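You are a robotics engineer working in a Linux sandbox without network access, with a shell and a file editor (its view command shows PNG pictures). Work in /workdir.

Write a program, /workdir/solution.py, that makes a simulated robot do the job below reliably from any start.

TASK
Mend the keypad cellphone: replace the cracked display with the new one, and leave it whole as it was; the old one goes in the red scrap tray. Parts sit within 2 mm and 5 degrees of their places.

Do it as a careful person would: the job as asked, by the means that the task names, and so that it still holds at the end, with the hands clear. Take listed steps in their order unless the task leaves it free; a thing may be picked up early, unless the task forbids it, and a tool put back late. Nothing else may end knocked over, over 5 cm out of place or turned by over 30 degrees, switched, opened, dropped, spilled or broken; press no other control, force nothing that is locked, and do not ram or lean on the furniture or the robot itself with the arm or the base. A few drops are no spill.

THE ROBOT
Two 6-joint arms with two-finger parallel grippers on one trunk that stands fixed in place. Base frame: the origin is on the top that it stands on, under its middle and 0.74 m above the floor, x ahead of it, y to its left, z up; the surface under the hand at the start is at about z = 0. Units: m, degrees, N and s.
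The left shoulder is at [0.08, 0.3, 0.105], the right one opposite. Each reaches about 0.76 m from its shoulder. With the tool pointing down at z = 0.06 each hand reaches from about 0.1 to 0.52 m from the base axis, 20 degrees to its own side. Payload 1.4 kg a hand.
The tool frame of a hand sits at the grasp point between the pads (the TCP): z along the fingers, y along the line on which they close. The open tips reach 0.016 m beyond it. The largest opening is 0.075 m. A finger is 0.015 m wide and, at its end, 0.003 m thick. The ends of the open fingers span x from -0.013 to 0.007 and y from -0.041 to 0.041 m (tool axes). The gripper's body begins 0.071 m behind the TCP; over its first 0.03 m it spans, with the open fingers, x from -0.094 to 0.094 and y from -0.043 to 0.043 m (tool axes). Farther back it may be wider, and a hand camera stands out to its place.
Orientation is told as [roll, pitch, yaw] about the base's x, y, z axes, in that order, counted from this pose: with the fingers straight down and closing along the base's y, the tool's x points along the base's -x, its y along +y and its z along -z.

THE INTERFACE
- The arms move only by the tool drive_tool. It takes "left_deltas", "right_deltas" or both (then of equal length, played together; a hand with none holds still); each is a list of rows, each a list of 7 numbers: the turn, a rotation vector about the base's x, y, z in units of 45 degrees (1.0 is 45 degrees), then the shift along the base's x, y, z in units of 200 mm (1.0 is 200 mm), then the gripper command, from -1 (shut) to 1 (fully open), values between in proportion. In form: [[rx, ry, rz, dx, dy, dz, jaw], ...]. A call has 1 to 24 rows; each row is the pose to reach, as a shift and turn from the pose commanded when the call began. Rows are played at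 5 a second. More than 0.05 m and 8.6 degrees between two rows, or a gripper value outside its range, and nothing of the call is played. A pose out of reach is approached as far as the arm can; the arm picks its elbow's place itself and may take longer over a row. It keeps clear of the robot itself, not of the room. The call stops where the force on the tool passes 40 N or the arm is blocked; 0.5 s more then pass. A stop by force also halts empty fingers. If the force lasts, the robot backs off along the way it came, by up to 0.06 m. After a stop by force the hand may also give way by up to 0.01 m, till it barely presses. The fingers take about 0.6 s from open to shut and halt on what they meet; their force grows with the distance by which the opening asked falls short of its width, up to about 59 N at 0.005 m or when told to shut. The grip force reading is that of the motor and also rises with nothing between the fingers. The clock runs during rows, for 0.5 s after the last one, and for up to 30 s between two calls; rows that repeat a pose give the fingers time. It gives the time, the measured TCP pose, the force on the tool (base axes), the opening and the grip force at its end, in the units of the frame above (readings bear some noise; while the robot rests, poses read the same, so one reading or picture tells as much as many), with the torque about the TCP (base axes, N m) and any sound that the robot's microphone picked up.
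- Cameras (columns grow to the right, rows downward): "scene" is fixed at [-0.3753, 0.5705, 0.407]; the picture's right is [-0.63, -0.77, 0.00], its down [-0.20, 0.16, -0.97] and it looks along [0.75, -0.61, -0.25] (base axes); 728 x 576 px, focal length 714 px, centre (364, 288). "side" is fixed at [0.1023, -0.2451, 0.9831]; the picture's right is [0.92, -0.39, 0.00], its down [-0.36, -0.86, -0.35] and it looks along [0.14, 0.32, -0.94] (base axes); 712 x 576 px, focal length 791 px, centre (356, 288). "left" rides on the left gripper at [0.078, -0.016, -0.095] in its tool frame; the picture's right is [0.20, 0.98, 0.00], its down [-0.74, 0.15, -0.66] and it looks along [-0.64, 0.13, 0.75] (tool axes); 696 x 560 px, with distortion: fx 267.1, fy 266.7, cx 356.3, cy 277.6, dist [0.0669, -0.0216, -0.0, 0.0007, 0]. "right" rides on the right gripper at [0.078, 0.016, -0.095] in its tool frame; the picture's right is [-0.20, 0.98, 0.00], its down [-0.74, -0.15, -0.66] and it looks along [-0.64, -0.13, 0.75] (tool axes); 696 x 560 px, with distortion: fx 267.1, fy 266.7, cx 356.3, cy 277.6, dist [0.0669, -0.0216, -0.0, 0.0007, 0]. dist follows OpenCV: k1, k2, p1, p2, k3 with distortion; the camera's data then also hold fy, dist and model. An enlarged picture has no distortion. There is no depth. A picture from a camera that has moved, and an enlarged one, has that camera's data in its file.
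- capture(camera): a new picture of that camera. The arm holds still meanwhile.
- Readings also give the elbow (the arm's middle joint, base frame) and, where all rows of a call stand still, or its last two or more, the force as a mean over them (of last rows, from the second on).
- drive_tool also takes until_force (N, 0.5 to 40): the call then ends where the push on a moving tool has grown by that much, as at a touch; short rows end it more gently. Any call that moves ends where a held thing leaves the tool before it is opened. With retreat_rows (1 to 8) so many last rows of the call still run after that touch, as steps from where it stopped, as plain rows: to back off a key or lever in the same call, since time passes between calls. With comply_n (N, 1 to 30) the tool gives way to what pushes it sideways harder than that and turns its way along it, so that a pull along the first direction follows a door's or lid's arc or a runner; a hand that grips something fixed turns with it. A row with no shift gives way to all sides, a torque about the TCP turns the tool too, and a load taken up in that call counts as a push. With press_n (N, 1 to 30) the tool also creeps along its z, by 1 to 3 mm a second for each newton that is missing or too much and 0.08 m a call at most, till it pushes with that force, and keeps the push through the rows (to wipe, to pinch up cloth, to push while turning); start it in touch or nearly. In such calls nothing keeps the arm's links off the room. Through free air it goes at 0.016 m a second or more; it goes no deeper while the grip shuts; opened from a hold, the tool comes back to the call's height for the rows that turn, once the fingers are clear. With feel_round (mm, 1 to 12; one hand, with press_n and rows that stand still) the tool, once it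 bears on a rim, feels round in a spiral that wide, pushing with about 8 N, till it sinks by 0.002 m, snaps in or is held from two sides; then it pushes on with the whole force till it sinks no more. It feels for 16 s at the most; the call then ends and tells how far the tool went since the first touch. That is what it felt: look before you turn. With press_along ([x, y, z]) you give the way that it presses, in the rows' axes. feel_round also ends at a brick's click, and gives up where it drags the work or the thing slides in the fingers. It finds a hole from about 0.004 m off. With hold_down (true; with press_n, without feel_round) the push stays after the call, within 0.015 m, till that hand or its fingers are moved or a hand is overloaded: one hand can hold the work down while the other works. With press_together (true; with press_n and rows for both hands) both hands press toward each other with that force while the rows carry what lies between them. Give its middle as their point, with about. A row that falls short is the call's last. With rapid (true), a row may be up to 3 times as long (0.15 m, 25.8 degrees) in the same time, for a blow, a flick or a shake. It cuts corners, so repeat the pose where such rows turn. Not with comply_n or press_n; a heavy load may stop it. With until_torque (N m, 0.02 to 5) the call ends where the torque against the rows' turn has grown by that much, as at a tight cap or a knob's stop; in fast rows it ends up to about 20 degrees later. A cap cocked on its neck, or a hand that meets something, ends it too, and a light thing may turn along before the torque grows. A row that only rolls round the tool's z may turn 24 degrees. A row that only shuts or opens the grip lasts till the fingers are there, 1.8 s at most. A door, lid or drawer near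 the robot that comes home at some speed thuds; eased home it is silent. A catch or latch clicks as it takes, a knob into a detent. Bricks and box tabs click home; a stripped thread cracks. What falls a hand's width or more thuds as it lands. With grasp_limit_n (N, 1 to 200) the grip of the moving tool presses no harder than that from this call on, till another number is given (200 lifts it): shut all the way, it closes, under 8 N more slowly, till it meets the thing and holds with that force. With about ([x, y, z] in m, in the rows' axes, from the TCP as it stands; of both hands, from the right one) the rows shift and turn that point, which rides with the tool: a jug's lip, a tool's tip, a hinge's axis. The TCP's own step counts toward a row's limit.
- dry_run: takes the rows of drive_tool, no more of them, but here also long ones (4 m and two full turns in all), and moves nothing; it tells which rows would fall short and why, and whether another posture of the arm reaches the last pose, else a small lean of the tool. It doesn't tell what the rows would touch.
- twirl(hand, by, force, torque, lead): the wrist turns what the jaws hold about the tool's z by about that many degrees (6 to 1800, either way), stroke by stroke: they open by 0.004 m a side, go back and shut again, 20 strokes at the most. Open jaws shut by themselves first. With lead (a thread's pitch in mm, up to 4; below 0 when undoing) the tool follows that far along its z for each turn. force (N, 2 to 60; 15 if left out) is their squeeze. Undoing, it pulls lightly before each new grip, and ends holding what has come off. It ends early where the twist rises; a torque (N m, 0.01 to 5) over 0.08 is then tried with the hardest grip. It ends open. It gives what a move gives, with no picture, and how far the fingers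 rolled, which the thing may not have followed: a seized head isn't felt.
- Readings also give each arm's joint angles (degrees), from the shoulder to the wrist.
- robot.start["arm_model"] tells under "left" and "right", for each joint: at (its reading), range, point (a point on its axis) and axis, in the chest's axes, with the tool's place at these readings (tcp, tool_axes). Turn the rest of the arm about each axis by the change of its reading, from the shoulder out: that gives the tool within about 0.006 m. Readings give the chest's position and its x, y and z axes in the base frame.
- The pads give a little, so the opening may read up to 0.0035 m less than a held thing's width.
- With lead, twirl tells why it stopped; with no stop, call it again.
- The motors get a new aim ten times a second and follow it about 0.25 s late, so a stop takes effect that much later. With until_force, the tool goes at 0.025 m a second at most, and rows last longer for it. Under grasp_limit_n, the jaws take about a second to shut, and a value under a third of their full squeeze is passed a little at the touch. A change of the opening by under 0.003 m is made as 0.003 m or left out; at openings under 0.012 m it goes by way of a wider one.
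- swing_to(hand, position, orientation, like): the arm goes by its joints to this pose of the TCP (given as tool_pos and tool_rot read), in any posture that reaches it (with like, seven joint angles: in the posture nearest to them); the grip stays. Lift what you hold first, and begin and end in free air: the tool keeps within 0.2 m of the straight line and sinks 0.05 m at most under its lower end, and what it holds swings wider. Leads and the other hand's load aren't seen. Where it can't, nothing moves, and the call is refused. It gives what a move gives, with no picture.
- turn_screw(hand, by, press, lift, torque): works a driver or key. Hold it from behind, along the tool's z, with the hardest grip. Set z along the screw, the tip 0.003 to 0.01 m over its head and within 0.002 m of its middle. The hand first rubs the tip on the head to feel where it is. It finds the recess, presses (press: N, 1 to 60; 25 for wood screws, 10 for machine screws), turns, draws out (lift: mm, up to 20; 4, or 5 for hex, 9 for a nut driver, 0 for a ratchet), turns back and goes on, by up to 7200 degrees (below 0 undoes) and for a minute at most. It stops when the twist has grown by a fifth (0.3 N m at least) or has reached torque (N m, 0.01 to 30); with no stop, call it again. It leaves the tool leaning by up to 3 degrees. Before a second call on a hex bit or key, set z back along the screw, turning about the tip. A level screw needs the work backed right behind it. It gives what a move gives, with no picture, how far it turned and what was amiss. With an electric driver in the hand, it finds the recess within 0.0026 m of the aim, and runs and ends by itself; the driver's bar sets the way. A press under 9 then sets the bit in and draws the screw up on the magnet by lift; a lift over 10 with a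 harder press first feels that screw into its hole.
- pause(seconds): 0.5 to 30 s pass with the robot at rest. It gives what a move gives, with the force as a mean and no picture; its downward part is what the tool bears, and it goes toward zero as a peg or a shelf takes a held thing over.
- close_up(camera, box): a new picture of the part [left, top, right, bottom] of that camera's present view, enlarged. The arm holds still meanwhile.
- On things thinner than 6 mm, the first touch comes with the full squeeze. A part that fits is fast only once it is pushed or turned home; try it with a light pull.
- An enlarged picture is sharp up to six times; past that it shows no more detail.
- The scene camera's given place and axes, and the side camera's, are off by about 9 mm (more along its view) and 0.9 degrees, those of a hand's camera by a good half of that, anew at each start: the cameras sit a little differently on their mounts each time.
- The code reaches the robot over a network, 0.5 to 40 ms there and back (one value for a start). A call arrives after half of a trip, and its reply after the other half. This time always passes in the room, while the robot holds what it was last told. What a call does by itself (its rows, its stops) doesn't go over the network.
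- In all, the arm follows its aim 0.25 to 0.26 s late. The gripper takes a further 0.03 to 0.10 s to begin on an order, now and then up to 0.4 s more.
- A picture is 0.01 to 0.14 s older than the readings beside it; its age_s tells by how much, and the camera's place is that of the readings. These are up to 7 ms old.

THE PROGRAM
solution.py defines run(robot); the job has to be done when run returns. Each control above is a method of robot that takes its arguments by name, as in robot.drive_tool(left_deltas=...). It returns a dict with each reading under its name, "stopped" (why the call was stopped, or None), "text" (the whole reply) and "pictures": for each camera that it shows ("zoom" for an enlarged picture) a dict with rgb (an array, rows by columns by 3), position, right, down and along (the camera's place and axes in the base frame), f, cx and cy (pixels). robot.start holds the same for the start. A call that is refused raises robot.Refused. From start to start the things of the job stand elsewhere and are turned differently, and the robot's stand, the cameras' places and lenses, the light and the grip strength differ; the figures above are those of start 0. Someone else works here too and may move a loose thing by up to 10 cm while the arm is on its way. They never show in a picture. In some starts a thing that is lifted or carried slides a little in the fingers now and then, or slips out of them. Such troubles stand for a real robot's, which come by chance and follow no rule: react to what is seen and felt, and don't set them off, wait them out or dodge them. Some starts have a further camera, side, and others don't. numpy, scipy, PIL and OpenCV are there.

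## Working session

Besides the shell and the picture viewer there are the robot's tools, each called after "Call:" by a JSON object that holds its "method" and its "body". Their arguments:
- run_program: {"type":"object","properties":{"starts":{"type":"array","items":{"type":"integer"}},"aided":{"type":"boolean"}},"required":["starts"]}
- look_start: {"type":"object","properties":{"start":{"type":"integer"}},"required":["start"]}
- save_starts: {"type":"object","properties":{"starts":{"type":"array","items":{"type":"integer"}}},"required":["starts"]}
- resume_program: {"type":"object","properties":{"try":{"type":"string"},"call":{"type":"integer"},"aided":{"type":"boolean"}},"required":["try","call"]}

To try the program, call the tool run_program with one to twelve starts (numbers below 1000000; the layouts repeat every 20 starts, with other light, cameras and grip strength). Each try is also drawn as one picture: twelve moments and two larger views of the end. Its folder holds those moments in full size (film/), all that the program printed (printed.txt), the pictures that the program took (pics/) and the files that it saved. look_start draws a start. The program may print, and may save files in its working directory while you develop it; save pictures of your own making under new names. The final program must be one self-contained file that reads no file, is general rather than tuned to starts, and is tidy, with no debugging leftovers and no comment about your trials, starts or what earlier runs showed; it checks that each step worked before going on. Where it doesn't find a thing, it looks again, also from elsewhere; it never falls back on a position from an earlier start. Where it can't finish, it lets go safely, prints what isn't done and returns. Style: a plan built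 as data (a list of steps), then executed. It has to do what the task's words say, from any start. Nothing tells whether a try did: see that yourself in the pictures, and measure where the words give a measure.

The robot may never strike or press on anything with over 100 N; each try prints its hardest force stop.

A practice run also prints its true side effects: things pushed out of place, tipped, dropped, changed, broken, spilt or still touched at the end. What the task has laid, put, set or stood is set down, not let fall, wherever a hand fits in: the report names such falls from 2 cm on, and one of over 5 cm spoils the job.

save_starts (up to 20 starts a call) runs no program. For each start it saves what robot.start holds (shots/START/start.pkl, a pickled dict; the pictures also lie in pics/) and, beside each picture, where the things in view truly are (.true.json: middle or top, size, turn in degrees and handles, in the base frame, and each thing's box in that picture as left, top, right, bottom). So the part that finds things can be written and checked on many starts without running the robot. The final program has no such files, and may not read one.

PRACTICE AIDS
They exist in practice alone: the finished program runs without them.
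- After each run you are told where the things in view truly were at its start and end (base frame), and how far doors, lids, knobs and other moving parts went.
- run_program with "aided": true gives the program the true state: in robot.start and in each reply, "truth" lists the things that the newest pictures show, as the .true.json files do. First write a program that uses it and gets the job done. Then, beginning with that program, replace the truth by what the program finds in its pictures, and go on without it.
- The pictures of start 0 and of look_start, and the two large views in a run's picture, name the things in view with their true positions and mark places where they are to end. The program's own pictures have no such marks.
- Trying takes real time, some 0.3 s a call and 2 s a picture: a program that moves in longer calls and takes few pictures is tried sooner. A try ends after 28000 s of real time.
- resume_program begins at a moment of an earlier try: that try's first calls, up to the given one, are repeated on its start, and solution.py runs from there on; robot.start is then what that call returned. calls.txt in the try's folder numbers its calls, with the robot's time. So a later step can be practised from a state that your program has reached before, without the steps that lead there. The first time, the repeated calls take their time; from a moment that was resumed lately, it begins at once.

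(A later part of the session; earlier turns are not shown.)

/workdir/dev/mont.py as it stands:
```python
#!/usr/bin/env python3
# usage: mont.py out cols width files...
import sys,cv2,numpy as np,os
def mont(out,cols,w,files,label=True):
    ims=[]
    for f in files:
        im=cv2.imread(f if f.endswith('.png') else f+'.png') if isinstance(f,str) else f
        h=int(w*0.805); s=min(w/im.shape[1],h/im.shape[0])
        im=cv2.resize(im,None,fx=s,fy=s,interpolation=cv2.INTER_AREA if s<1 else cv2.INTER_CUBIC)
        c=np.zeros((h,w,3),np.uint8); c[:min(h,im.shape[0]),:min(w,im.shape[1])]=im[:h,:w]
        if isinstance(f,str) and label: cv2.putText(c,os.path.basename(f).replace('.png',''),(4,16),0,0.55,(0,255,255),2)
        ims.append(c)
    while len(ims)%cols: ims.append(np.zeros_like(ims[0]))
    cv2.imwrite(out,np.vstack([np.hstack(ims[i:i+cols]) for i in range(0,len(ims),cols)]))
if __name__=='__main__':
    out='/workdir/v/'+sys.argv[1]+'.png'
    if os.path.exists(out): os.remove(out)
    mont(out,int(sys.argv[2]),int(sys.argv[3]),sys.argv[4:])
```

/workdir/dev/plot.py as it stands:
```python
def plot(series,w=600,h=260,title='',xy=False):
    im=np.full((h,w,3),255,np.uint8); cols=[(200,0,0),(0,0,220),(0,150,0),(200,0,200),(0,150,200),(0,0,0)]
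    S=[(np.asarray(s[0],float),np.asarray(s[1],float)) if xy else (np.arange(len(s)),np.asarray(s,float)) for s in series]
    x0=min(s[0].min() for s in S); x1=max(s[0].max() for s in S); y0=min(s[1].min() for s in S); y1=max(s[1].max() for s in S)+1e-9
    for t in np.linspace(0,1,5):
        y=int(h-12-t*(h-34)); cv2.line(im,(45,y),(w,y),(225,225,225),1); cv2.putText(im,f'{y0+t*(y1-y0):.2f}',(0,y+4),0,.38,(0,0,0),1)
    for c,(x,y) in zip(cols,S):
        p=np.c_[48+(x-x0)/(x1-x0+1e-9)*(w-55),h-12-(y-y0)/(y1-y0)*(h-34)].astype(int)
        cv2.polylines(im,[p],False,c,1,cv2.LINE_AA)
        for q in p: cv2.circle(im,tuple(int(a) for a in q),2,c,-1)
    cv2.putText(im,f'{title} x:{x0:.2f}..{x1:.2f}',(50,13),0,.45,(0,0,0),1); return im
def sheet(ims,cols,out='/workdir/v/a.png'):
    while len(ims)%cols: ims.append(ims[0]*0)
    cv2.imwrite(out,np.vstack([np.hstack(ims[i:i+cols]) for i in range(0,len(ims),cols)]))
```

View /workdir/v/a.png

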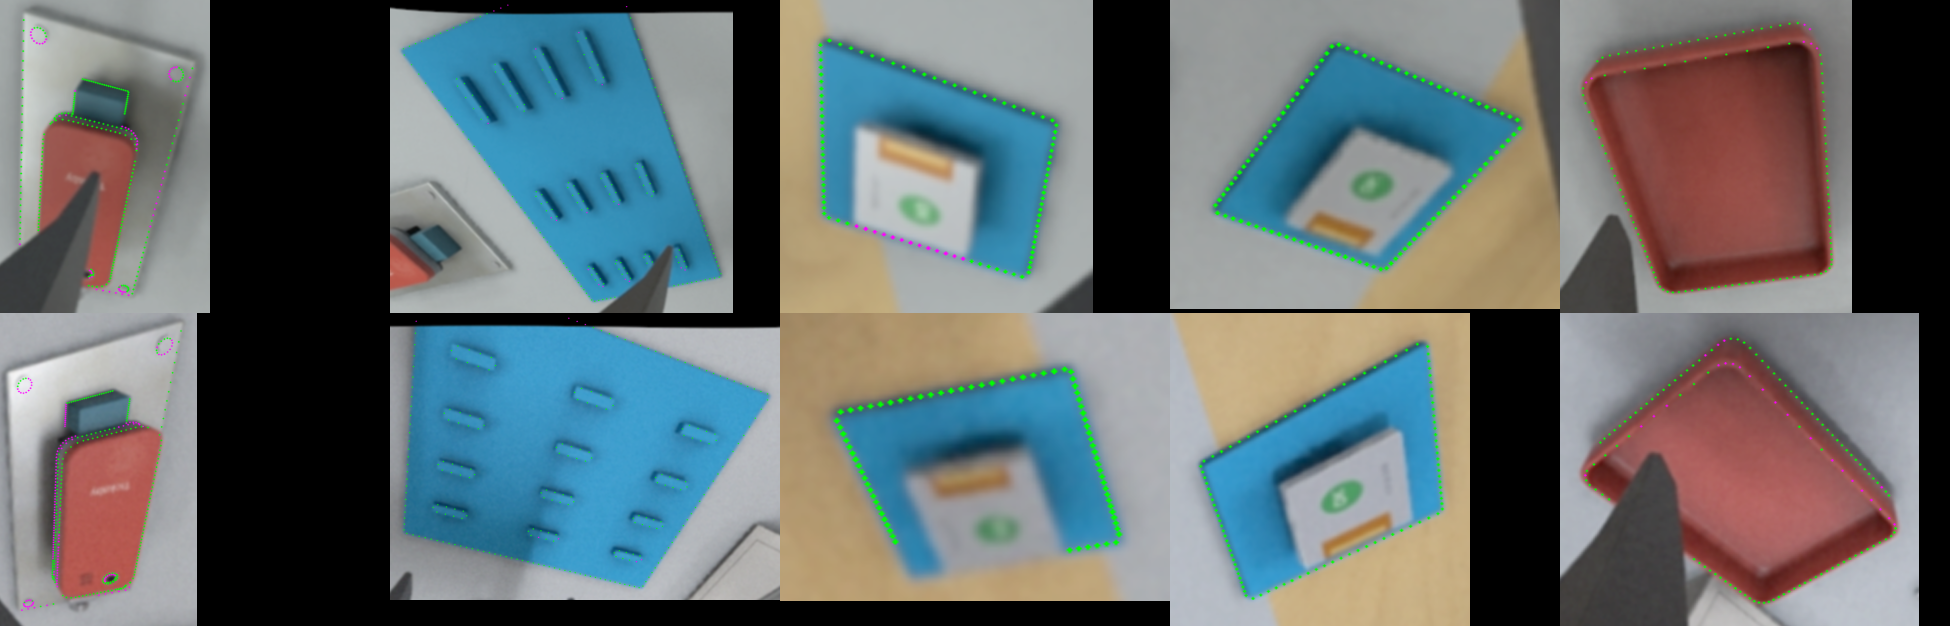

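```bash
cd /workdir; ls; ls src dev; cat src/a_geometry.py src/b_shapes.py
```

```text
dev
pics
runs
shots
solution.py
src
start0
v
dev:
arm.py
base0.py
env.py
geo.py
kin.py
mk.sh
models.py
mont.py
new.py
plot.py
t1.py
t2.py
t3.py
t4.py
t5.py
t6.py
t7.py
t8.py
t9.py

src:
a_geometry.py
b_shapes.py
c_vision.py
d_arm.py
"""Replace the cracked display of a keypad phone that lies face down in a vice.

Lengths are in millimetres and angles in degrees.  Each hand finds things with its own camera, by
fitting edge models to its pictures, and looks again as it comes near, because the arm's readings
are off by an amount that changes with its posture.  The left hand works on the phone; what it
cannot reach is passed to or from the right hand by way of the bench.
"""
import copy
import functools
import itertools
from dataclasses import dataclass

import cv2
import numpy as np
from scipy.spatial import ConvexHull
from scipy.spatial.transform import Rotation

norm = np.linalg.norm


class Trouble(Exception):
    """A step did not have the effect that it should."""


class Slipped(Trouble):
    """The hand no longer holds its part."""


# ---------------------------------------------------------------------------------- rigid motions

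def pose(x=0.0, y=0.0, z=0.0, roll=0.0, pitch=0.0, yaw=0.0):
    frame = np.eye(4)
    frame[:3, :3] = Rotation.from_euler("xyz", [roll, pitch, yaw], degrees=True).as_matrix()
    frame[:3, 3] = x, y, z
    return frame


def inv(frame):
    return np.linalg.inv(frame)


def apply(frame, points):
    return np.asarray(points, float) @ frame[:3, :3].T + frame[:3, 3]


def twist(motion):
    """The frame for a shift and a rotation vector."""
    frame = np.eye(4)
    frame[:3, :3] = Rotation.from_rotvec(motion[3:], degrees=True).as_matrix()
    frame[:3, 3] = motion[:3]
    return frame


def offset(goal, now=np.eye(4)):
    """The shift and rotation vector, in the outer axes, that take one frame to another."""
    turn = Rotation.from_matrix(goal[:3, :3] @ now[:3, :3].T).as_rotvec(degrees=True)
    return np.r_[goal[:3, 3] - now[:3, 3], turn]


def rigid(axes, origin):
    """The frame with these (rounded) axes."""
    frame = np.eye(4)
    frame[:3, :3] = Rotation.from_matrix(np.transpose(axes)).as_matrix()
    frame[:3, 3] = origin
    return frame


def heading(frame):
    return np.degrees(np.arctan2(frame[1, 0], frame[0, 0]))


def wrap(angle):
    return (angle + 180) % 360 - 180


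DOWN = pose(pitch=180)  # the tool's axes when it points down with no yaw
HALF_TURN = pose(yaw=180)


# ----------------------------------------------------------------------------------------- shapes

# How the logarithm of (red, green, blue) changes on entering an outline; ANY stands for any change.
ANY, LIGHT, DARK, RED, GREEN, BLUE, YELLOW = range(7)
TONES = np.array([(0, 0, 0), (0.58, 0.58, 0.58), (-0.58, -0.58, -0.58), (1, -0.5, -0.5),
                  (-0.8, 1, -0.2), (-1, 0.3, 0.7), (0.6, 0.4, -1)])
# An edge is sharp from everywhere, or only where the wall at it faces toward or away from the eye.
ALWAYS, NEAR, FAR = 0, 1, -1


def box(x0, x1, y0, y1, radius=0, facets=4):
    """A rectangle, anticlockwise from its corner at (x1, y1)."""
    corners = np.array([(x1, y1), (x0, y1), (x0, y0), (x1, y0)], float)
    if not radius:
        return corners
    centres = corners - radius * np.array([(1, 1), (-1, 1), (-1, -1), (1, -1)])
    angles = np.radians(90 * np.arange(4)[:, None] + np.linspace(0, 90, facets + 1))
    return (centres[:, None] + radius * np.stack([np.cos(angles), np.sin(angles)], -1)).reshape(-1, 2)


def slab(length, width, radius=0, facets=4):
    return box(-length / 2, length / 2, -width / 2, width / 2, radius, facets)


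def disc(x, y, radius, facets=16):
    angles = np.arange(facets) * 2 * np.pi / facets
    return np.c_[x + radius * np.cos(angles), y + radius * np.sin(angles)]


class Shape:
    """Points on the edges of a rigid thing, and the convex solids by which it hides things."""

    def __init__(self):
        self.points, self.along, self.outward = np.zeros((3, 0, 3))
        self.tone, self.facing = np.zeros((2, 0), int)
        self.solids = []

    def segment(self, start, end, outward, tone, count, facing=ALWAYS):
        start, run = np.array(start, float), np.subtract(end, start)
        self.points = np.r_[self.points, start + run * (np.arange(count)[:, None] + 0.5) / count]
        self.along = np.r_[self.along, [run / norm(run)] * count]
        self.outward = np.r_[self.outward, [outward] * count]
        self.tone = np.r_[self.tone, [tone] * count]
        self.facing = np.r_[self.facing, [facing] * count]
        return self

    def edge(self, outline, z, tone, facing=ALWAYS, step=2.0, sides=None):
        """Add a level outline, or the listed sides of it."""
        for side in range(len(outline)) if sides is None else sides:
            start, end = np.array(outline[side]), np.array(outline[(side + 1) % len(outline)])
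            length = norm(end - start)
            dx, dy = (end - start) / length
            self.segment((*start, z), (*end, z), (dy, -dx, 0), tone, max(1, round(length / step)), facing)
        return self

    def hull(self, corners):
        self.solids.append(np.unique(ConvexHull(corners).equations.round(5), axis=0))
        return self

    def solid(self, outline, bottom, top):
        return self.hull([(x, y, z) for x, y in outline for z in (bottom, top)])

    def block(self, outline, bottom, top, tone, step=2.0, sides=None):
        """Add a solid with upright walls, and its silhouette."""
        self.edge(outline, bottom, tone, NEAR, step, sides).edge(outline, top, tone, FAR, step, sides)
        return self.solid(outline, bottom, top)

    def placed(self, frame):
        shape = copy.copy(self)
        shape.points = apply(frame, self.points)
        shape.along, shape.outward = self.along @ frame[:3, :3].T, self.outward @ frame[:3, :3].T
        shape.solids = [faces @ inv(frame) for faces in self.solids]
        return shape

    def __add__(self, other):
        shape = Shape()
        for name in ("points", "along", "outward", "tone", "facing"):
            setattr(shape, name, np.r_[getattr(self, name), getattr(other, name)])
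        shape.solids = self.solids + other.solids
        return shape

    def hides(self, eye, points, margin):
        """Which points lie behind the solids, grown by the margin, as seen from the eye."""
        hidden = np.zeros(len(points), bool)
        for faces in self.solids:
            rate = (points - eye) @ faces[:, :3].T + 1e-9
            crossing = (margin - faces[:, :3] @ eye - faces[:, 3]) / rate
            enters = np.where(rate < 0, crossing, 0).max(1, initial=0)
            hidden |= enters < np.where(rate > 0, crossing, 1).min(1, initial=1)
        return hidden


@functools.lru_cache
def gripper(gap):
    """The fingers and the body of a hand, in its tool's frame."""
    shape = Shape()
    for side in (1, -1):
        def at(x, out, z):
            return x, side * (gap / 2 + out), z

        def section(z, back, thickness):
            return [at(x, out, z) for x in (6.5, back) for out in (0, thickness)]

        shape.segment(at(6.5, 2.91, 14), at(6.5, 6.85, -8), (0, side, 0), DARK, 14)
        shape.segment(at(6.5, 8.5, -14), at(6.5, 15, -29.5), (0, side, 0), DARK, 10)
        shape.segment(at(5, 0, 15.3), at(-4, 0, 15.3), (0, -side, 0), DARK, 8, NEAR)
        shape.segment(at(-5.94, 0, 14), at(-23.5, 0.3, -6), (0, -side, 0), DARK, 12, NEAR)
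        shape.segment(at(6, 1.1, 16), at(6, 2, 16), (0, 0, 1), DARK, 4)
        shape.hull(section(16, -5, 2.7) + section(-11, -29, 6.6))
        shape.hull(section(-11, -29, 6.6) + section(-50, -80, 22))
    return shape.solid(box(-90, 10, -65, 65), -110, -50)


def vice():
    """The vice with the phone's front shell in it; x runs from the keypad to the camera end."""
    shape = Shape().edge(slab(187.2, 87.4), 5.8, ANY, FAR, step=5).solid(slab(100, 36), 6, 22)
    for x, y in itertools.product((-86, 86), (-36, 36)):
        shape.edge(disc(x, y, 4.05, 8), 7, ANY)
    shape.block(box(-69.9, -56, -12.9, 12.9), 6.4, 22.9, BLUE, step=1.2, sides=(0, 1, 2))
    shape.block(box(56, 69.9, -12.9, 12.9), 6.4, 22.9, BLUE, step=1.2, sides=(0, 2, 3))
    shape.solid(box(74, 100, -11, 11), 6, 21).solid(slab(111.6, 46.6, 9), 22, 23)
    shape.edge(slab(112, 47, 9), 24.1, DARK, FAR).edge(slab(112, 47, 9), 21.9, DARK, NEAR)
    shape.edge(box(-50, -8, -18, 18, 3), 23.9, LIGHT, step=1.5, sides=(4, 9, 14, 19))
    for x, y in itertools.product(np.arange(-45.5, -13, 8), (-11.5, 0, 11.5)):
        shape.edge(disc(x, y, 1.35, 6), 23.9, LIGHT)
    for x, y in itertools.product((-48, 48), (-14, 14)):
        shape.solid(disc(x, y, 3.5, 8), 23, 27)
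    return shape


def ribbed_rest():
    shape = Shape().block(slab(150, 220), 1.2, 3, BLUE, step=5)
    for x, y in itertools.product((-45, -15, 15, 45), RIB_ROWS):
        rib = box(x - 2.8, x + 2.8, y - 12.8, y + 12.8)
        shape.edge(rib, 12, LIGHT, step=6).solid(rib, 3, 12)
    return shape


def spare_rest():
    return Shape().block(slab(80, 70), 1.2, 3, BLUE, step=3).solid(slab(46, 37), 3, 17)


def scrap_tray():
    return Shape().block(slab(130, 100, 8), 1, 24, RED, step=4).edge(slab(130, 100, 8), 24, ANY, NEAR, step=8)


def display(new):
    """The back of a display: a new one bears a green spot, the cracked one a red cross."""
    shape = Shape().edge(slab(44, 35), 3.9, ANY, FAR, step=1.5).solid(slab(44, 35), 0, 3.8)
    shape.edge(box(-22, -12, -11, 11), 3.9, YELLOW, step=1.2, sides=(0, 2, 3))
    shape.edge(box(-20.5, -17.4, -9, 9), 3.9, LIGHT, step=1.5)
    if new:
        return shape.edge(disc(6, 2, 6.5, 24), 3.9, GREEN)
    for angle in (45, -45):
        shape += Shape().edge(slab(23, 1.8), 3.9, RED, sides=(0, 2)).placed(pose(5, 1, yaw=angle))
    return shape


def board():
    shape = Shape().edge(slab(107.7, 42.7, 7.5), 0.8, GREEN, FAR).solid(slab(107.7, 42.7, 7.5), 0, 0.8)
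    shape.edge(box(6.1, 39.9, -14.9, 14.9), 2.7, LIGHT, FAR).edge(box(-29.9, -4.2, -8.9, 8.9), 2.7, LIGHT, FAR)
    shape.edge(box(-26, -10.1, -5.9, 5.9), 2.7, YELLOW, step=1.5)
    return shape.edge(disc(48, 14, 3.2), 0.8, RED).edge(disc(-48, 14, 3.2), 0.8, RED)


def chassis():
    shape = Shape().block(slab(111.8, 46.8, 9), 0.1, 7.1, ANY, step=2.5)
    rim = slab(108.6, 43.6, 7.5, 2)
    for end in ([(-24.5, 21.8), *rim[3:9], (-24.5, -21.8)], [(29.5, -21.8), *rim[9:], *rim[:3], (29.5, 21.8)]):
        shape.edge(end, 12.2, ANY, FAR, step=2.5, sides=range(7)).solid(end, 7, 12.4)
    for x, y in itertools.product((-24.5, 19), (-22, 17.4)):
        shape.solid(box(x, x + 10, y, y + 4.6), 7, 12.4)
    shape.edge(box(-15.5, 20.5, -11, 11), 7.1, LIGHT, step=1.5)
    return shape.edge(disc(44, 8, 4), 12.6, DARK).edge(disc(40, -8, 6, 24), 12.6, DARK)


def battery():
    label = box(-26.2, 21.4, -16.85, 16.85)
    shape = Shape().edge(label, 5.3, LIGHT, FAR, step=1.5, sides=(0, 1, 2)).edge(label, 5.3, LIGHT, step=1, sides=[3])
    shape.edge(box(-22.5, -13.5, -13.4, -4.4), 5.3, DARK, step=1, sides=(1, 2))
    for y in (5, 8, 11):
        shape.edge(box(23.5, 26.5, y - 0.9, y + 0.9), 5.3, YELLOW, step=1.5)
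    return shape.solid(slab(53, 34), 0, 5.2)


def cover():
    shape = Shape().block(slab(113, 48, 9.5), 0, 6.4, RED, step=2.5)
    return shape.edge(disc(44, 8, 4.8), 7.2, BLUE).edge(disc(44, 8, 3.6), 7.2, DARK)
```

```bash
cd /workdir; cat src/c_vision.py src/d_arm.py; cat dev/new.py
```

```text
# ----------------------------------------------------------------------------------------- vision

@dataclass
class Fit:
    """Where a shape was seen, the share of its edge points that met an edge, and how many were in view."""
    frame: np.ndarray
    share: float
    count: int

    def good(self, share=0.55, count=25):
        return self.share >= share and self.count >= count


class View:
    """A picture of a hand's camera, with the camera's frame and the gripper that is in the way."""

    def __init__(self, picture, camera, blinds=None):
        rgb, self.focal = picture["rgb"], picture["f"]
        self.centre = np.array([picture["cx"], picture["cy"]]) - 0.5
        if picture.get("dist") is not None:
            ideal = np.array([[self.focal, 0, self.centre[0]], [0, self.focal, self.centre[1]], [0, 0, 1]])
            lens = ideal.copy()
            lens[1, 1] = picture["fy"]
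            rgb = cv2.undistort(rgb, lens, np.array(picture["dist"]), None, ideal)
        self.log = cv2.GaussianBlur(np.log(rgb.astype(np.float32) + 12), (0, 0), 0.7)
        self.size = np.array(rgb.shape[1::-1])
        self.camera, self.eye, self.blinds = camera, camera[:3, 3], blinds or Shape()

    def behind(self, shape):
        """The same view, with one more shape in the way."""
        view = copy.copy(self)
        view.blinds = self.blinds + shape
        return view

    def project(self, points):
        local = apply(inv(self.camera), points)
        return local[..., :2] / np.maximum(local[..., 2:], 1) * self.focal + self.centre

    def scale(self, frame):
        """Pixels to the millimetre at a frame's origin."""
        return self.focal / max(apply(inv(self.camera), frame[:3, 3])[2], 50)

    def visible(self, shape, frame):
        """The indices of the shape's edge points that the picture should show."""
        eye, points = apply(inv(frame), self.eye), apply(frame, shape.points)
        pixels = self.project(points)
        shown = shape.facing * ((eye - shape.points) * shape.outward).sum(1) >= 0
        shown &= ((pixels > 4) & (pixels < self.size - 5)).all(1)
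        shown &= ~shape.hides(eye, shape.points, -0.25) & ~self.blinds.hides(self.eye, points, 0.8)
        return np.flatnonzero(shown)

    def edges(self, shape, frame, shown, reach):
        """For each shown point: the nearest fitting edge in the picture, its normal and its weight."""
        points = shape.points[shown]
        pixels = self.project(apply(frame, points))
        along = self.project(apply(frame, points + 0.1 * shape.along[shown])) - pixels
        along /= norm(along, axis=1)[:, None] + 1e-9
        normal = along[:, ::-1] * (-1, 1)
        outward = self.project(apply(frame, points + 0.1 * shape.outward[shown])) - pixels
        normal *= np.where((outward * normal).sum(1) < 0, -1, 1)[:, None]

        steps = np.arange(-reach - 1, reach + 1.1, 0.5)
        profile = 0
        for aside in (-1.5, 0, 1.5):
            line = pixels[:, None] + steps[:, None] * normal[:, None] + aside * along[:, None]
            profile = profile + self.sample(self.log, line) / 3
        change, tone = profile[:, :-2] - profile[:, 2:], shape.tone[shown]
        strength = np.where((tone == ANY)[:, None], norm(change, axis=2), (change * TONES[tone][:, None]).sum(2))
        before, here, after, steps = strength[:, :-2], strength[:, 1:-1], strength[:, 2:], steps[2:-2]
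        peaks = (here >= before) & (here > after) & (here > 0.04)
        merit = np.sqrt(here * peaks) * np.exp(-0.5 * (steps / (0.8 * reach)) ** 2)
        best = np.arange(len(shown)), merit.argmax(1)
        before, here, after, found = before[best], here[best], after[best], peaks[best]
        step = found * (steps[best[1]] + 0.25 * (before - after) / np.minimum(before - 2 * here + after, -1e-9))
        return pixels + step[:, None] * normal, normal, found * np.minimum(here / 0.12, 1)

    @staticmethod
    def sample(image, pixels):
        return cv2.remap(image, pixels.astype(np.float32), None, cv2.INTER_LINEAR, borderMode=cv2.BORDER_REPLICATE)

    def track(self, shape, guess, spread, within=3.0):
        """Refine a frame that is right to within so many millimetres.

        The spread tells how far the shape is expected to be shifted along and turned about its axes.
        """
        middle = pose(*shape.points.mean(0))
        frame, stiffness, reach = guess, 1 / np.square(spread), within * self.scale(guess @ middle)
        for reach in [*np.geomspace(max(reach, 3), 2, 5), 2]:
            shown = self.visible(shape, frame)
            if len(shown) < 8:
                return Fit(guess, 0, len(shown))
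            targets, normal, weight = self.edges(shape, frame, shown, round(reach))
            arms = shape.points[shown] - middle[:3, 3]
            for tighter in range(2, 6):
                seen = inv(self.camera) @ frame
                local = apply(seen, shape.points[shown])
                ray = local[:, :2] / local[:, 2:]
                miss = ((ray * self.focal + self.centre - targets) * normal).sum(1)
                pull = (np.c_[normal, -(ray * normal).sum(1)] * self.focal / local[:, 2:]) @ seen[:3, :3]
                slope = np.c_[pull, np.radians(np.cross(arms, pull))]
                width = max(reach / tighter, 0.5)
                trust = weight / (width * (1 + (miss / width) ** 2)) ** 2
                drift = offset(inv(guess @ middle) @ frame @ middle)
                step = np.linalg.solve(slope.T @ (slope * trust[:, None]) + np.diag(stiffness),
                                       slope.T @ (trust * miss) + stiffness * drift)
                frame = frame @ middle @ twist(-step) @ inv(middle)
        near = max(0.8, 0.25 * self.scale(frame @ middle))
        return Fit(frame, np.mean((weight > 0) & (abs(miss) < near)), len(shown))

    def candidates(self, shape, plane, span, turns, cell, count):
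        """Likely frames of a shape that lies on a plane, within span of the plane's origin."""
        shown = np.flatnonzero((shape.facing != NEAR) & ~shape.hides(np.array([0, 0, 1e3]), shape.points, -0.25))
        shown = shown[np.linspace(0, len(shown) - 1, min(len(shown), 120)).astype(int)]
        inner, border = int(span / cell), int(norm(shape.points[:, :2], axis=1).max() / cell) + 2
        ticks = np.arange(-inner - border, inner + border + 1) * cell
        smooth = cv2.GaussianBlur(self.log, (0, 0), 0.4 * cell * self.scale(plane))

        @functools.cache
        def gradients(z):
            pixels = self.project(apply(plane, np.stack(np.meshgrid(ticks, ticks, z), -1)[:, :, 0]))
            flat = self.sample(smooth, pixels)
            inside = ((pixels > 2) & (pixels < self.size - 3)).all(2)[..., None]
            return [cv2.Sobel(flat, -1, *axis, scale=0.25) * inside for axis in ((1, 0), (0, 1))]

        @functools.cache
        def response(z, tone, sector):
            gx, gy = gradients(z)
            cos, sin = np.cos(sector * np.pi / 12), np.sin(sector * np.pi / 12)
            across, along = -cos * gx - sin * gy, norm(cos * gy - sin * gx, axis=2)
            strength = norm(across, axis=2) if tone == ANY else across @ TONES[tone]
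            return cv2.dilate(np.clip((strength - 1.5 * along) / 0.15, 0, 1).astype(np.float32), np.ones((3, 3)))

        scores = np.zeros((len(turns), 2 * inner + 1, 2 * inner + 1), np.float32)
        for score, turn in zip(scores, turns):
            spin = pose(yaw=turn)
            points, outward = apply(spin, shape.points[shown]), apply(spin, shape.outward[shown])
            sectors = np.round(np.arctan2(outward[:, 1], outward[:, 0]) * 12 / np.pi).astype(int) % 24
            for (x, y, z), tone, sector in zip(points, shape.tone[shown], sectors):
                column, row = border + round(x / cell), border + round(y / cell)
                score += response(2 * cell * round(z / (2 * cell)), tone, sector)[
                    row:row + 2 * inner + 1, column:column + 2 * inner + 1]
            score[:] = cv2.blur(score, (3, 3))
        for _ in range(count):
            turn, row, column = np.unravel_index(scores.argmax(), scores.shape)
            yield plane @ pose((column - inner) * cell, (row - inner) * cell, yaw=turns[turn])
            alike = abs(wrap(np.subtract(turns, turns[turn]))) < 20
            scores[alike, max(row - 3, 0):row + 4, max(column - 3, 0):column + 4] = 0

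    def search(self, shape, plane, span, turns, cell, spread, count=5):
        """The best fit of a shape that lies on or near a plane."""
        fits = [self.track(shape, frame, spread, 2.5 * cell)
                for frame in self.candidates(shape, plane, span, turns, cell, count)]
        return max(fits, key=lambda fit: fit.share * fit.count / (fit.count + 20))


# ------------------------------------------------------------------------------------------- arms

class Chain:
    """Kinematics of one arm, from the robot's own description of it."""

    def __init__(self, model, chest):
        self.live = [i for i, axis in enumerate(model["axis"]) if any(axis)]
        self.zero, axes, points, self.range = (
            np.array(model[key])[self.live] for key in ("at", "axis", "point", "range"))
        self.axes = axes / norm(axes, axis=1)[:, None]
        self.points = (points + chest) * 1000
        self.tool = rigid(model["tool_axes"], np.add(model["tcp"], chest) * 1000)
        self.foot = self.points[0, :2]

    def forward(self, joints):
        """The tool's frame and its change per degree of each joint."""
        frame, axes, points = np.eye(4), [], []
        for axis, point, angle in zip(self.axes, self.points, joints - self.zero):
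            axes.append(frame[:3, :3] @ axis)
            points.append(apply(frame, point))
            link = np.eye(4)
            link[:3, :3] = cv2.Rodrigues(axis * np.radians(angle))[0]
            link[:3, 3] = point - link[:3, :3] @ point
            frame = frame @ link
        frame = frame @ self.tool
        sweep = np.radians(np.cross(axes, frame[:3, 3] - points))
        return frame, np.c_[sweep, axes].T

    def bearing(self, frame):
        """The direction in which a frame lies, seen from the arm's foot."""
        x, y = frame[:2, 3] - self.foot
        return np.degrees(np.arctan2(y, x))

    def solve(self, goal):
        """Joint angles for a pose with the tool about downward, or None if there are none."""
        bearing = self.bearing(goal)
        joints = np.array([bearing, 15, 100, 65, 90, wrap(heading(goal @ DOWN) - bearing)])
        joints[[0, 5]] *= np.sign(self.axes[[0, 5], 2])
        for _ in range(25):
            frame, slope = self.forward(joints)
            step = np.linalg.solve(slope, offset(goal, frame))
            joints = joints + step / max(1, abs(step).max() / 20)
            if abs(step).max() < 1e-3:
                return joints
        return None

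    def reaches(self, goal, margin=4):
        joints = self.solve(goal)
        return joints is not None and all(
            (joints > self.range[:, 0] + margin) & (joints < self.range[:, 1] - margin))

    def leaned(self, goal):
        """The goal, with the tool leaning outward by as much as it takes to reach it."""
        plane = pose(*goal[:3, 3], yaw=self.bearing(goal))
        for lean in range(35):
            leaning = plane @ pose(pitch=-lean) @ inv(plane) @ goal
            if self.reaches(leaning, margin=3):
                return leaning
        raise Trouble("a place is out of the arm's reach")


import sys,pickle,glob,json,time; sys.path.insert(0,'/workdir/dev')
RIB_ROWS=(-75,0,75)
for f in sorted(glob.glob('/workdir/src/[a-y]_*.py')): exec(open(f).read())
from mont import mont
exec(open('/workdir/dev/plot.py').read())
np.set_printoptions(precision=2,suppress=True,linewidth=220)
def six(T): return np.r_[T[:3,3],Rotation.from_matrix(T[:3,:3]).as_euler('xyz',degrees=True)]
def gam(im,g=0.6): return (255*(im/255.)**g).astype(np.uint8)
def rgbof(v): return np.clip(np.exp(v.log)-12,0,255).astype(np.uint8)
def draw(v,items,up=2,g=0.7,crop=True):
    im=cv2.resize(gam(rgbof(v),g)[:,:,::-1],None,fx=up,fy=up,interpolation=cv2.INTER_CUBIC); allp=[]
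    for it in items:
        m,T=it[:2]; u=it[2] if len(it)>2 else v; i=u.visible(m,T)
        if len(i)==0: continue
        tg,n,w=u.edges(m,T,i,2); uv=u.project(apply(T,m.points[i])); allp+=list(uv)
        for p,ww,t in zip(uv,w,tg): cv2.circle(im,tuple(np.round(((p+.5)*up-.5)*16).astype(int)),20,(0,255,0) if ww>0 and norm(t-p)<.9 else (255,0,255),-1,cv2.LINE_AA,4)
    if crop and allp:
        a=np.maximum((np.min(allp,0)-12)*up,0).astype(int); b=((np.max(allp,0)+12)*up).astype(int); im=im[a[1]:b[1],a[0]:b[0]]
    return im
def rectify(v,T,z,xr,yr,ppm=6,grid=10):
    X,Y=np.meshgrid(np.arange(xr[0],xr[1],1/ppm),np.arange(yr[1],yr[0],-1/ppm)); im=gam(v.sample(rgbof(v),v.project(apply(T,np.stack([X,Y,X*0+z],-1)))),.6)[:,:,::-1].copy(); o=im.copy()
    for x in range(int(np.ceil(xr[0]/grid))*grid,int(xr[1])+1,grid):
        u=int(round((x-xr[0])*ppm)); cv2.line(o,(u,0),(u,im.shape[0]),(0,255,255),1); cv2.putText(im,str(x),(u+2,12),0,0.4,(0,255,255),1)
    for y in range(int(np.ceil(yr[0]/grid))*grid,int(yr[1])+1,grid):
        u=int(round((yr[1]-y)*ppm)); cv2.line(o,(0,u),(im.shape[1],u),(0,255,255),1); cv2.putText(im,str(y),(2,u-2),0,0.4,(0,255,255),1)
    return cv2.addWeighted(im,0.75,o,0.25,0)
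```

```bash
cd /workdir; cat solution.py | tail -150; cat dev/arm.py
```

```text
from dataclasses import dataclass

import cv2
import numpy as np
from scipy.spatial import ConvexHull
from scipy.spatial.transform import Rotation

norm = np.linalg.norm


class Trouble(Exception):
    """A step did not have the effect that it should."""


class Slipped(Trouble):
    """The hand no longer holds its part."""


# ---------------------------------------------------------------------------------- rigid motions

def pose(x=0.0, y=0.0, z=0.0, roll=0.0, pitch=0.0, yaw=0.0):
    frame = np.eye(4)
    frame[:3, :3] = Rotation.from_euler("xyz", [roll, pitch, yaw], degrees=True).as_matrix()
    frame[:3, 3] = x, y, z
    return frame


def inv(frame):
    return np.linalg.inv(frame)


def apply(frame, points):
    return np.asarray(points, float) @ frame[:3, :3].T + frame[:3, 3]


def twist(motion):
    """The frame for a shift and a rotation vector."""
    frame = np.eye(4)
    frame[:3, :3] = Rotation.from_rotvec(motion[3:], degrees=True).as_matrix()
    frame[:3, 3] = motion[:3]
    return frame


def offset(goal, now=np.eye(4)):
    """The shift and rotation vector, in the outer axes, that take one frame to another."""
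    turn = Rotation.from_matrix(goal[:3, :3] @ now[:3, :3].T).as_rotvec(degrees=True)
    return np.r_[goal[:3, 3] - now[:3, 3], turn]


def rigid(axes, origin):
    """The frame with these (rounded) axes."""
    frame = np.eye(4)
    frame[:3, :3] = Rotation.from_matrix(np.transpose(axes)).as_matrix()
    frame[:3, 3] = origin
    return frame


def heading(frame):
    return np.degrees(np.arctan2(frame[1, 0], frame[0, 0]))


def wrap(angle):
    return (angle + 180) % 360 - 180


DOWN = pose(pitch=180)  # the tool's axes when it points down with no yaw
HALF_TURN = pose(yaw=180)


# ------------------------------------------------------------------------------------------- arms

class Chain:
    """Kinematics of one arm, from the robot's own description of it."""

    def __init__(self, model, chest):
        self.live = [i for i, axis in enumerate(model["axis"]) if any(axis)]
        self.zero, axes, points, self.range = (
            np.array(model[key])[self.live] for key in ("at", "axis", "point", "range"))
        self.axes = axes / norm(axes, axis=1)[:, None]
        self.points = (points + chest) * 1000
        self.tool = rigid(model["tool_axes"], np.add(model["tcp"], chest) * 1000)
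        self.foot = self.points[0, :2]

    def forward(self, joints):
        """The tool's frame and its change per degree of each joint."""
        frame, axes, points = np.eye(4), [], []
        for axis, point, angle in zip(self.axes, self.points, joints - self.zero):
            axes.append(frame[:3, :3] @ axis)
            points.append(apply(frame, point))
            link = np.eye(4)
            link[:3, :3] = cv2.Rodrigues(axis * np.radians(angle))[0]
            link[:3, 3] = point - link[:3, :3] @ point
            frame = frame @ link
        frame = frame @ self.tool
        sweep = np.radians(np.cross(axes, frame[:3, 3] - points))
        return frame, np.c_[sweep, axes].T

    def bearing(self, frame):
        """The direction in which a frame lies, seen from the arm's foot."""
        x, y = frame[:2, 3] - self.foot
        return np.degrees(np.arctan2(y, x))

    def solve(self, goal):
        """Joint angles for a pose with the tool about downward, or None if there are none."""
        bearing = self.bearing(goal)
        joints = np.array([bearing, 15, 100, 65, 90, wrap(heading(goal @ DOWN) - bearing)])
        joints[[0, 5]] *= np.sign(self.axes[[0, 5], 2])
        for _ in range(25):
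            frame, slope = self.forward(joints)
            step = np.linalg.solve(slope, offset(goal, frame))
            joints = joints + step / max(1, abs(step).max() / 20)
            if abs(step).max() < 1e-3:
                return joints
        return None

    def reaches(self, goal, margin=4):
        joints = self.solve(goal)
        return joints is not None and all(
            (joints > self.range[:, 0] + margin) & (joints < self.range[:, 1] - margin))

    def leaned(self, goal):
        """The goal, with the tool leaning outward by as much as it takes to reach it."""
        plane = pose(*goal[:3, 3], yaw=self.bearing(goal))
        for lean in range(35):
            leaning = plane @ pose(pitch=-lean) @ inv(plane) @ goal
            if self.reaches(leaning, margin=3):
                return leaning
        raise Trouble("a place is out of the arm's reach")


import pickle
def run(robot):
    for side,sg in (('left',1),('right',-1)):
        C=Chain(robot.start['arm_model'][side],robot.start['chest position']); st={'r':robot.start}
        def T(): r=st['r']; return pose(*np.array(r[side+'_tool_pos'])*1000,*r[side+'_tool_rot'])@DOWN
        mount=inv(T())@rigid([robot.start['pictures'][side][k] for k in ('right','down','along')],np.array(robot.start['pictures'][side]['position'])*1000)
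        def move(G):
            q0,q1=C.solve(T()),C.solve(C.leaned(G)); A=C.forward(q0)[0]; e=offset(C.forward(q1)[0],A)
            n=int(max(3,np.ceil(max(norm(e[:3])/25,norm(e[3:])/5)))); u=np.r_[np.arange(1,n+1)/n,1,1]; u=u*u*(3-2*u)
            D=[offset(C.forward(q0+a*(q1-q0))[0],A) for a in u]
            st['r']=r=robot.drive_tool(**{side+'_deltas':[[*(d[3:]/45),*(d[:3]/200),1.0] for d in D]})

        def save(z,name):
            z=dict(z); z.update(T=T(),mount=mount,gap=st['r'][side+'_finger_gap']*1000,truth=robot.start.get('truth')); pickle.dump(z,open(name+'.pkl','wb'))
        def at(b,r,z,q7): return pose(*C.foot,0,yaw=b)@pose(r,0,z,yaw=q7)@DOWN
        move(at(0,270,130,0))
        save(robot.close_up(camera=side,box=[215,165,495,390])['pictures']['zoom'],side+'_cal')
        for k,b in enumerate((35,5,-25,-55) if side=='left' else (-5,-30,-55)):
            move(at(sg*b,270,130,-sg*60)); save(robot.capture(camera=side)['pictures'][side],f'{side}_s{k}')
        move(at(sg*10,250,130,-sg*60))
def jaw_of(g): return float(np.clip(g/75*2-1,-1,1))
class Hand:
    def __init__(s,robot,side,mount=None):
        s.robot=robot; s.side=side; s.jaw=1.0; s.read(robot.start); s.mount=mount; s.k=0
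        p=robot.start.get('pictures',{}).get(side)
        s.f0,s.c0=267.,np.array([352.,278.])
        if p is not None:
            s.f0,s.c0=p['f'],np.array([p['cx'],p['cy']])
            if mount is None: s.mount=inv(s.T)@View(p).cam
    def read(s,r):
        k=s.side+'_'
        if k+'tool_pos' in r:
            s.T=pose(np.array(r[k+'tool_pos'])*1000,r[k+'tool_rot'])@DOWN; s.f=np.array(r[k+'contact_force']); s.gap=r[k+'finger_gap']*1000; s.q=np.array(r[k+'joint angles']); s.grip=r[k+'finger_force']; s.tq=np.array(r[k+'torque']); s.t=r['t']
        s.last=r
    def show(s,tag=''):
        extra=[l for l in s.last['text'].split('\n') if not l.startswith(('left','right','t:','chest'))]
        print(f"{tag} t={s.t} T={six(s.T@inv(DOWN))} f={s.f} tq={s.tq} gap={s.gap:.1f} grip={s.grip} {extra or ''}")
    def rows(s,rows,**kw):
        r=s.robot.drive_tool(**{s.side+'_deltas':[[float(x) for x in row] for row in rows]},**kw); s.read(r); return r
    def shift(s,d=(0,0,0),w=(0,0,0),gap=None,step=30,hold=1,n=None,**kw):
        if gap is not None: s.jaw=jaw_of(gap)
        d=np.array(d,float); w=np.array(w,float)
        n=n or max(1,int(np.ceil(max(np.linalg.norm(d)/step,np.degrees(np.linalg.norm(w))/5.4))))
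        if n+hold>24:
            s.shift(d/2,w/2,step=step,hold=0,**kw); return s.shift(d/2,w/2,step=step,hold=hold,**kw)
        u=np.r_[np.arange(1,n+1)/n,np.ones(hold)]
        if n>2 and not kw: u=u*u*(3-2*u)
        return s.rows([[*(w*a/np.radians(45)),*(d*a/200),s.jaw] for a in u],**kw)
    def err(s,G): return G[:3,3]-s.T[:3,3],Rot.from_matrix(G[:3,:3]@s.T[:3,:3].T).as_rotvec()
    def go(s,G,it=1,tol=0.5,rtol=0.4,**kw):
        for i in range(it):
            d,w=s.err(G)
            if i and np.linalg.norm(d)<tol and np.degrees(np.linalg.norm(w))<rtol: break
            big=np.linalg.norm(d)>6
            s.shift(d,w,**{'hold':2 if big else 1,**kw})
        d,w=s.err(G); print(f'   go {i+1} it: err',d,np.degrees(w))
    def look(s,P=None,name=None,box=None,margin=12):
        if box is None:
            Q=apply(inv(s.T@s.mount),P); uv=Q[:,:2]/Q[:,2:]; r2=(uv**2).sum(1)[:,None]; uv=uv*(1+.05*np.minimum(r2,1.5))*s.f0+s.c0
            a=np.clip(uv.min(0)-margin,0,[690,554]); b=np.clip(uv.max(0)+margin,6,[696,560]); box=[*a,*b]
        r=s.robot.close_up(camera=s.side,box=[int(b) for b in box]); z=dict(r['pictures']['zoom'])
        z.update(T=s.T.copy(),mount=s.mount.copy(),gap=s.gap,q=s.q,truth=r.get('truth'),box=box)
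        s.k+=1; name=name or f'p{s.k:02d}'; pickle.dump(z,open(name+'.pkl','wb')); cv2.imwrite(name+'.png',z['rgb'][:,:,::-1])
        v=View(z); v.cam=s.T@s.mount; return v
    def calibrate(s):
        v=s.look(box=[215,165,495,390],name='cal_'+s.side)
        T,q=track(v,fingers(s.gap),s.T,(45,30,20,12,8,5,3,2),sig=(6,6,6,.007,.007,.007))
        s.mount=inv(T)@v.cam; print('calibrated',six(inv(s.T)@T),q['frac'],repr(untwist(s.mount).round(5).tolist()))
    def occl(s): return [(s.T,finger_solids(s.gap),0.8)]
def box3(x0,x1,y0,y1,z0,z1): return np.array([(x,y,z) for x in (x0,x1) for y in (y0,y1) for z in (z0,z1)],float)
def static_look(robot,cams,cam,X,h,name):
    p=cams[cam]; d=np.array(X)/1000-p['position']; z=d@p['along']; u,v=p['cx']+p['f']*(d@p['right'])/z, p['cy']+p['f']*(d@p['down'])/z
    h=h/1000/z*p['f']; r=robot.close_up(camera=cam,box=[int(u-h),int(v-.8*h),int(u+h),int(v+.8*h)]); z=dict(r['pictures']['zoom']); z['truth']=r.get('truth')
    pickle.dump(z,open(name+'.pkl','wb')); cv2.imwrite(name+'.png',z['rgb'][:,:,::-1]); return r
CAMS6={'scene':dict(position=np.array([-0.445,-0.4371,0.4334]),right=np.array([0.5294,-0.8483,0]),down=np.array([-0.2211,-0.138,-0.9654]),along=np.array([0.819,0.5111,-0.2606]),f=757.4,cx=364-6,cy=288+1),
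 'side':dict(position=np.array([0.3719,-0.0341,1.059]),right=np.array([0.277,0.9609,0]),down=np.array([0.9527,-0.2747,-0.1296]),along=np.array([-0.1246,0.0359,-0.9916]),f=633.4,cx=356-5,cy=288+2)}
def truths(r,names=None):
    for t in r.get('truth') or []:
        if t['name'] not in ('leaflet','scrap','ribbed parts rest','red scrap tray','spare part rest'): print('   truth',{k:v for k,v in t.items() if k!='box'})
def inspect(robot,L,pre,H=pose((355,145,0),(2.5,-3.2,-91)),zc=30):
    P=apply(H,box3(-72,72,-28,28,10,40))
    for k,(p,r) in enumerate([((40,0,75),(0,0,0)),((0,0,70),(0,0,0)),((10,20,80),(0,0,-30)),((0,45,75),(0,0,90)),((0,-15,70),(0,0,90)),((-25,20,75),(0,0,150))]):
        L.go(H@pose(p,r)@DOWN,gap=75,hold=3); L.look(P,name=f'{pre}{k}',margin=14)
    L.go(H@pose((-170,-30,130),(0,0,0))@DOWN)
    static_look(robot,CAMS6,'side',(355,160,30),80,pre+'side'); truths(static_look(robot,CAMS6,'scene',(355,160,30),80,pre+'scene'))
def park(L,y,ztouch,held):
    """ztouch: TCP height over the table at which the part bears on the ribs"""
    R=pose((359,387,0),(3.9,0,-90.6))
    L.shift([0,0,max(0,95-L.T[2,3])]); 
    for z in (70,25,6):
        L.go(R@pose((0,y,ztouch+z))@DOWN,it=2)
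        if z>6:
            v=L.look(apply(R,box3(-75,75,-110,110,0,12))); R,q=track(v,rest_model(),R,(12,8,5,3,2,2),L.occl()+[(L.T@held[0],held[1],1)],sig=(10,10,10,.03,.03,.03)); print(six(R),q['frac'])
    L.show()
    for i in range(8):
        L.shift(-R[:3,2]*1.0,hold=0); L.show(f'down z={(inv(R)@L.T)[2,3]:.1f}')
        if (inv(R)@L.T)[2,3]<ztouch: break
    L.shift(gap=L.gap+14,hold=2); L.show('open'); L.shift(R[:3,2]*40); v=L.look(apply(R,box3(-75,75,y-50,y+50,0,12))); L.shift([0,0,40])

def grab(L,M,x,z,gap,H=pose((355.5,145,0),(2.5,-3.2,-91)),lift=4,**kw):
    P=apply(H,box3(-95,95,-45,45,0,40))
    for dz in (25,9):
        L.go(H@pose((x,0,z+dz))@DOWN,it=3,gap=gap)
        v=L.look(P); H,q=track(v,M,H,(12,8,6,4,3,2,2),L.occl(),sig=(3,3,3,.01,.01,.01)); print(six(H),q['frac'],'tool in phone',six(inv(H)@L.T@inv(DOWN)))
    L.go(H@pose((x,0,z+5))@DOWN,it=3); L.go(H@pose((x,0,z))@DOWN,it=3)
    L.show(); L.shift(gap=0,hold=3,**kw); L.show('shut')
    v=L.look(P); H,q=track(v,M,H,(6,4,3,2,2),L.occl(),sig=(3,3,3,.01,.01,.01)); print(six(H),q['frac'],'tool in phone',six(inv(H)@L.T@inv(DOWN)))
    static_look(L.robot,CAMS6,'scene',(355,160,30),70,f'grab{L.k}')
    for i in range(lift):
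        L.shift(H[:3,2]*2,hold=0); L.show('up')
    L.shift(H[:3,2]*25); v=L.look(apply(H,box3(-75,75,-35,35,20,70)))
def pcb_model():
    m=Model().line(rrect(-53.5,53.5,-21,21,7.5),28.4,'green').solid(rrect(-53.5,53.5,-21,21,7.5),27.4,28.4)
    m.line(rrect(6,40,-15,15),29.8,'light').line(rrect(-30.5,-4.5,-9,9),29.8,'light')
    return m.line(circle(48,14,3),28.4,'yellow').line(circle(-48,14,3),28.4,'yellow')
```

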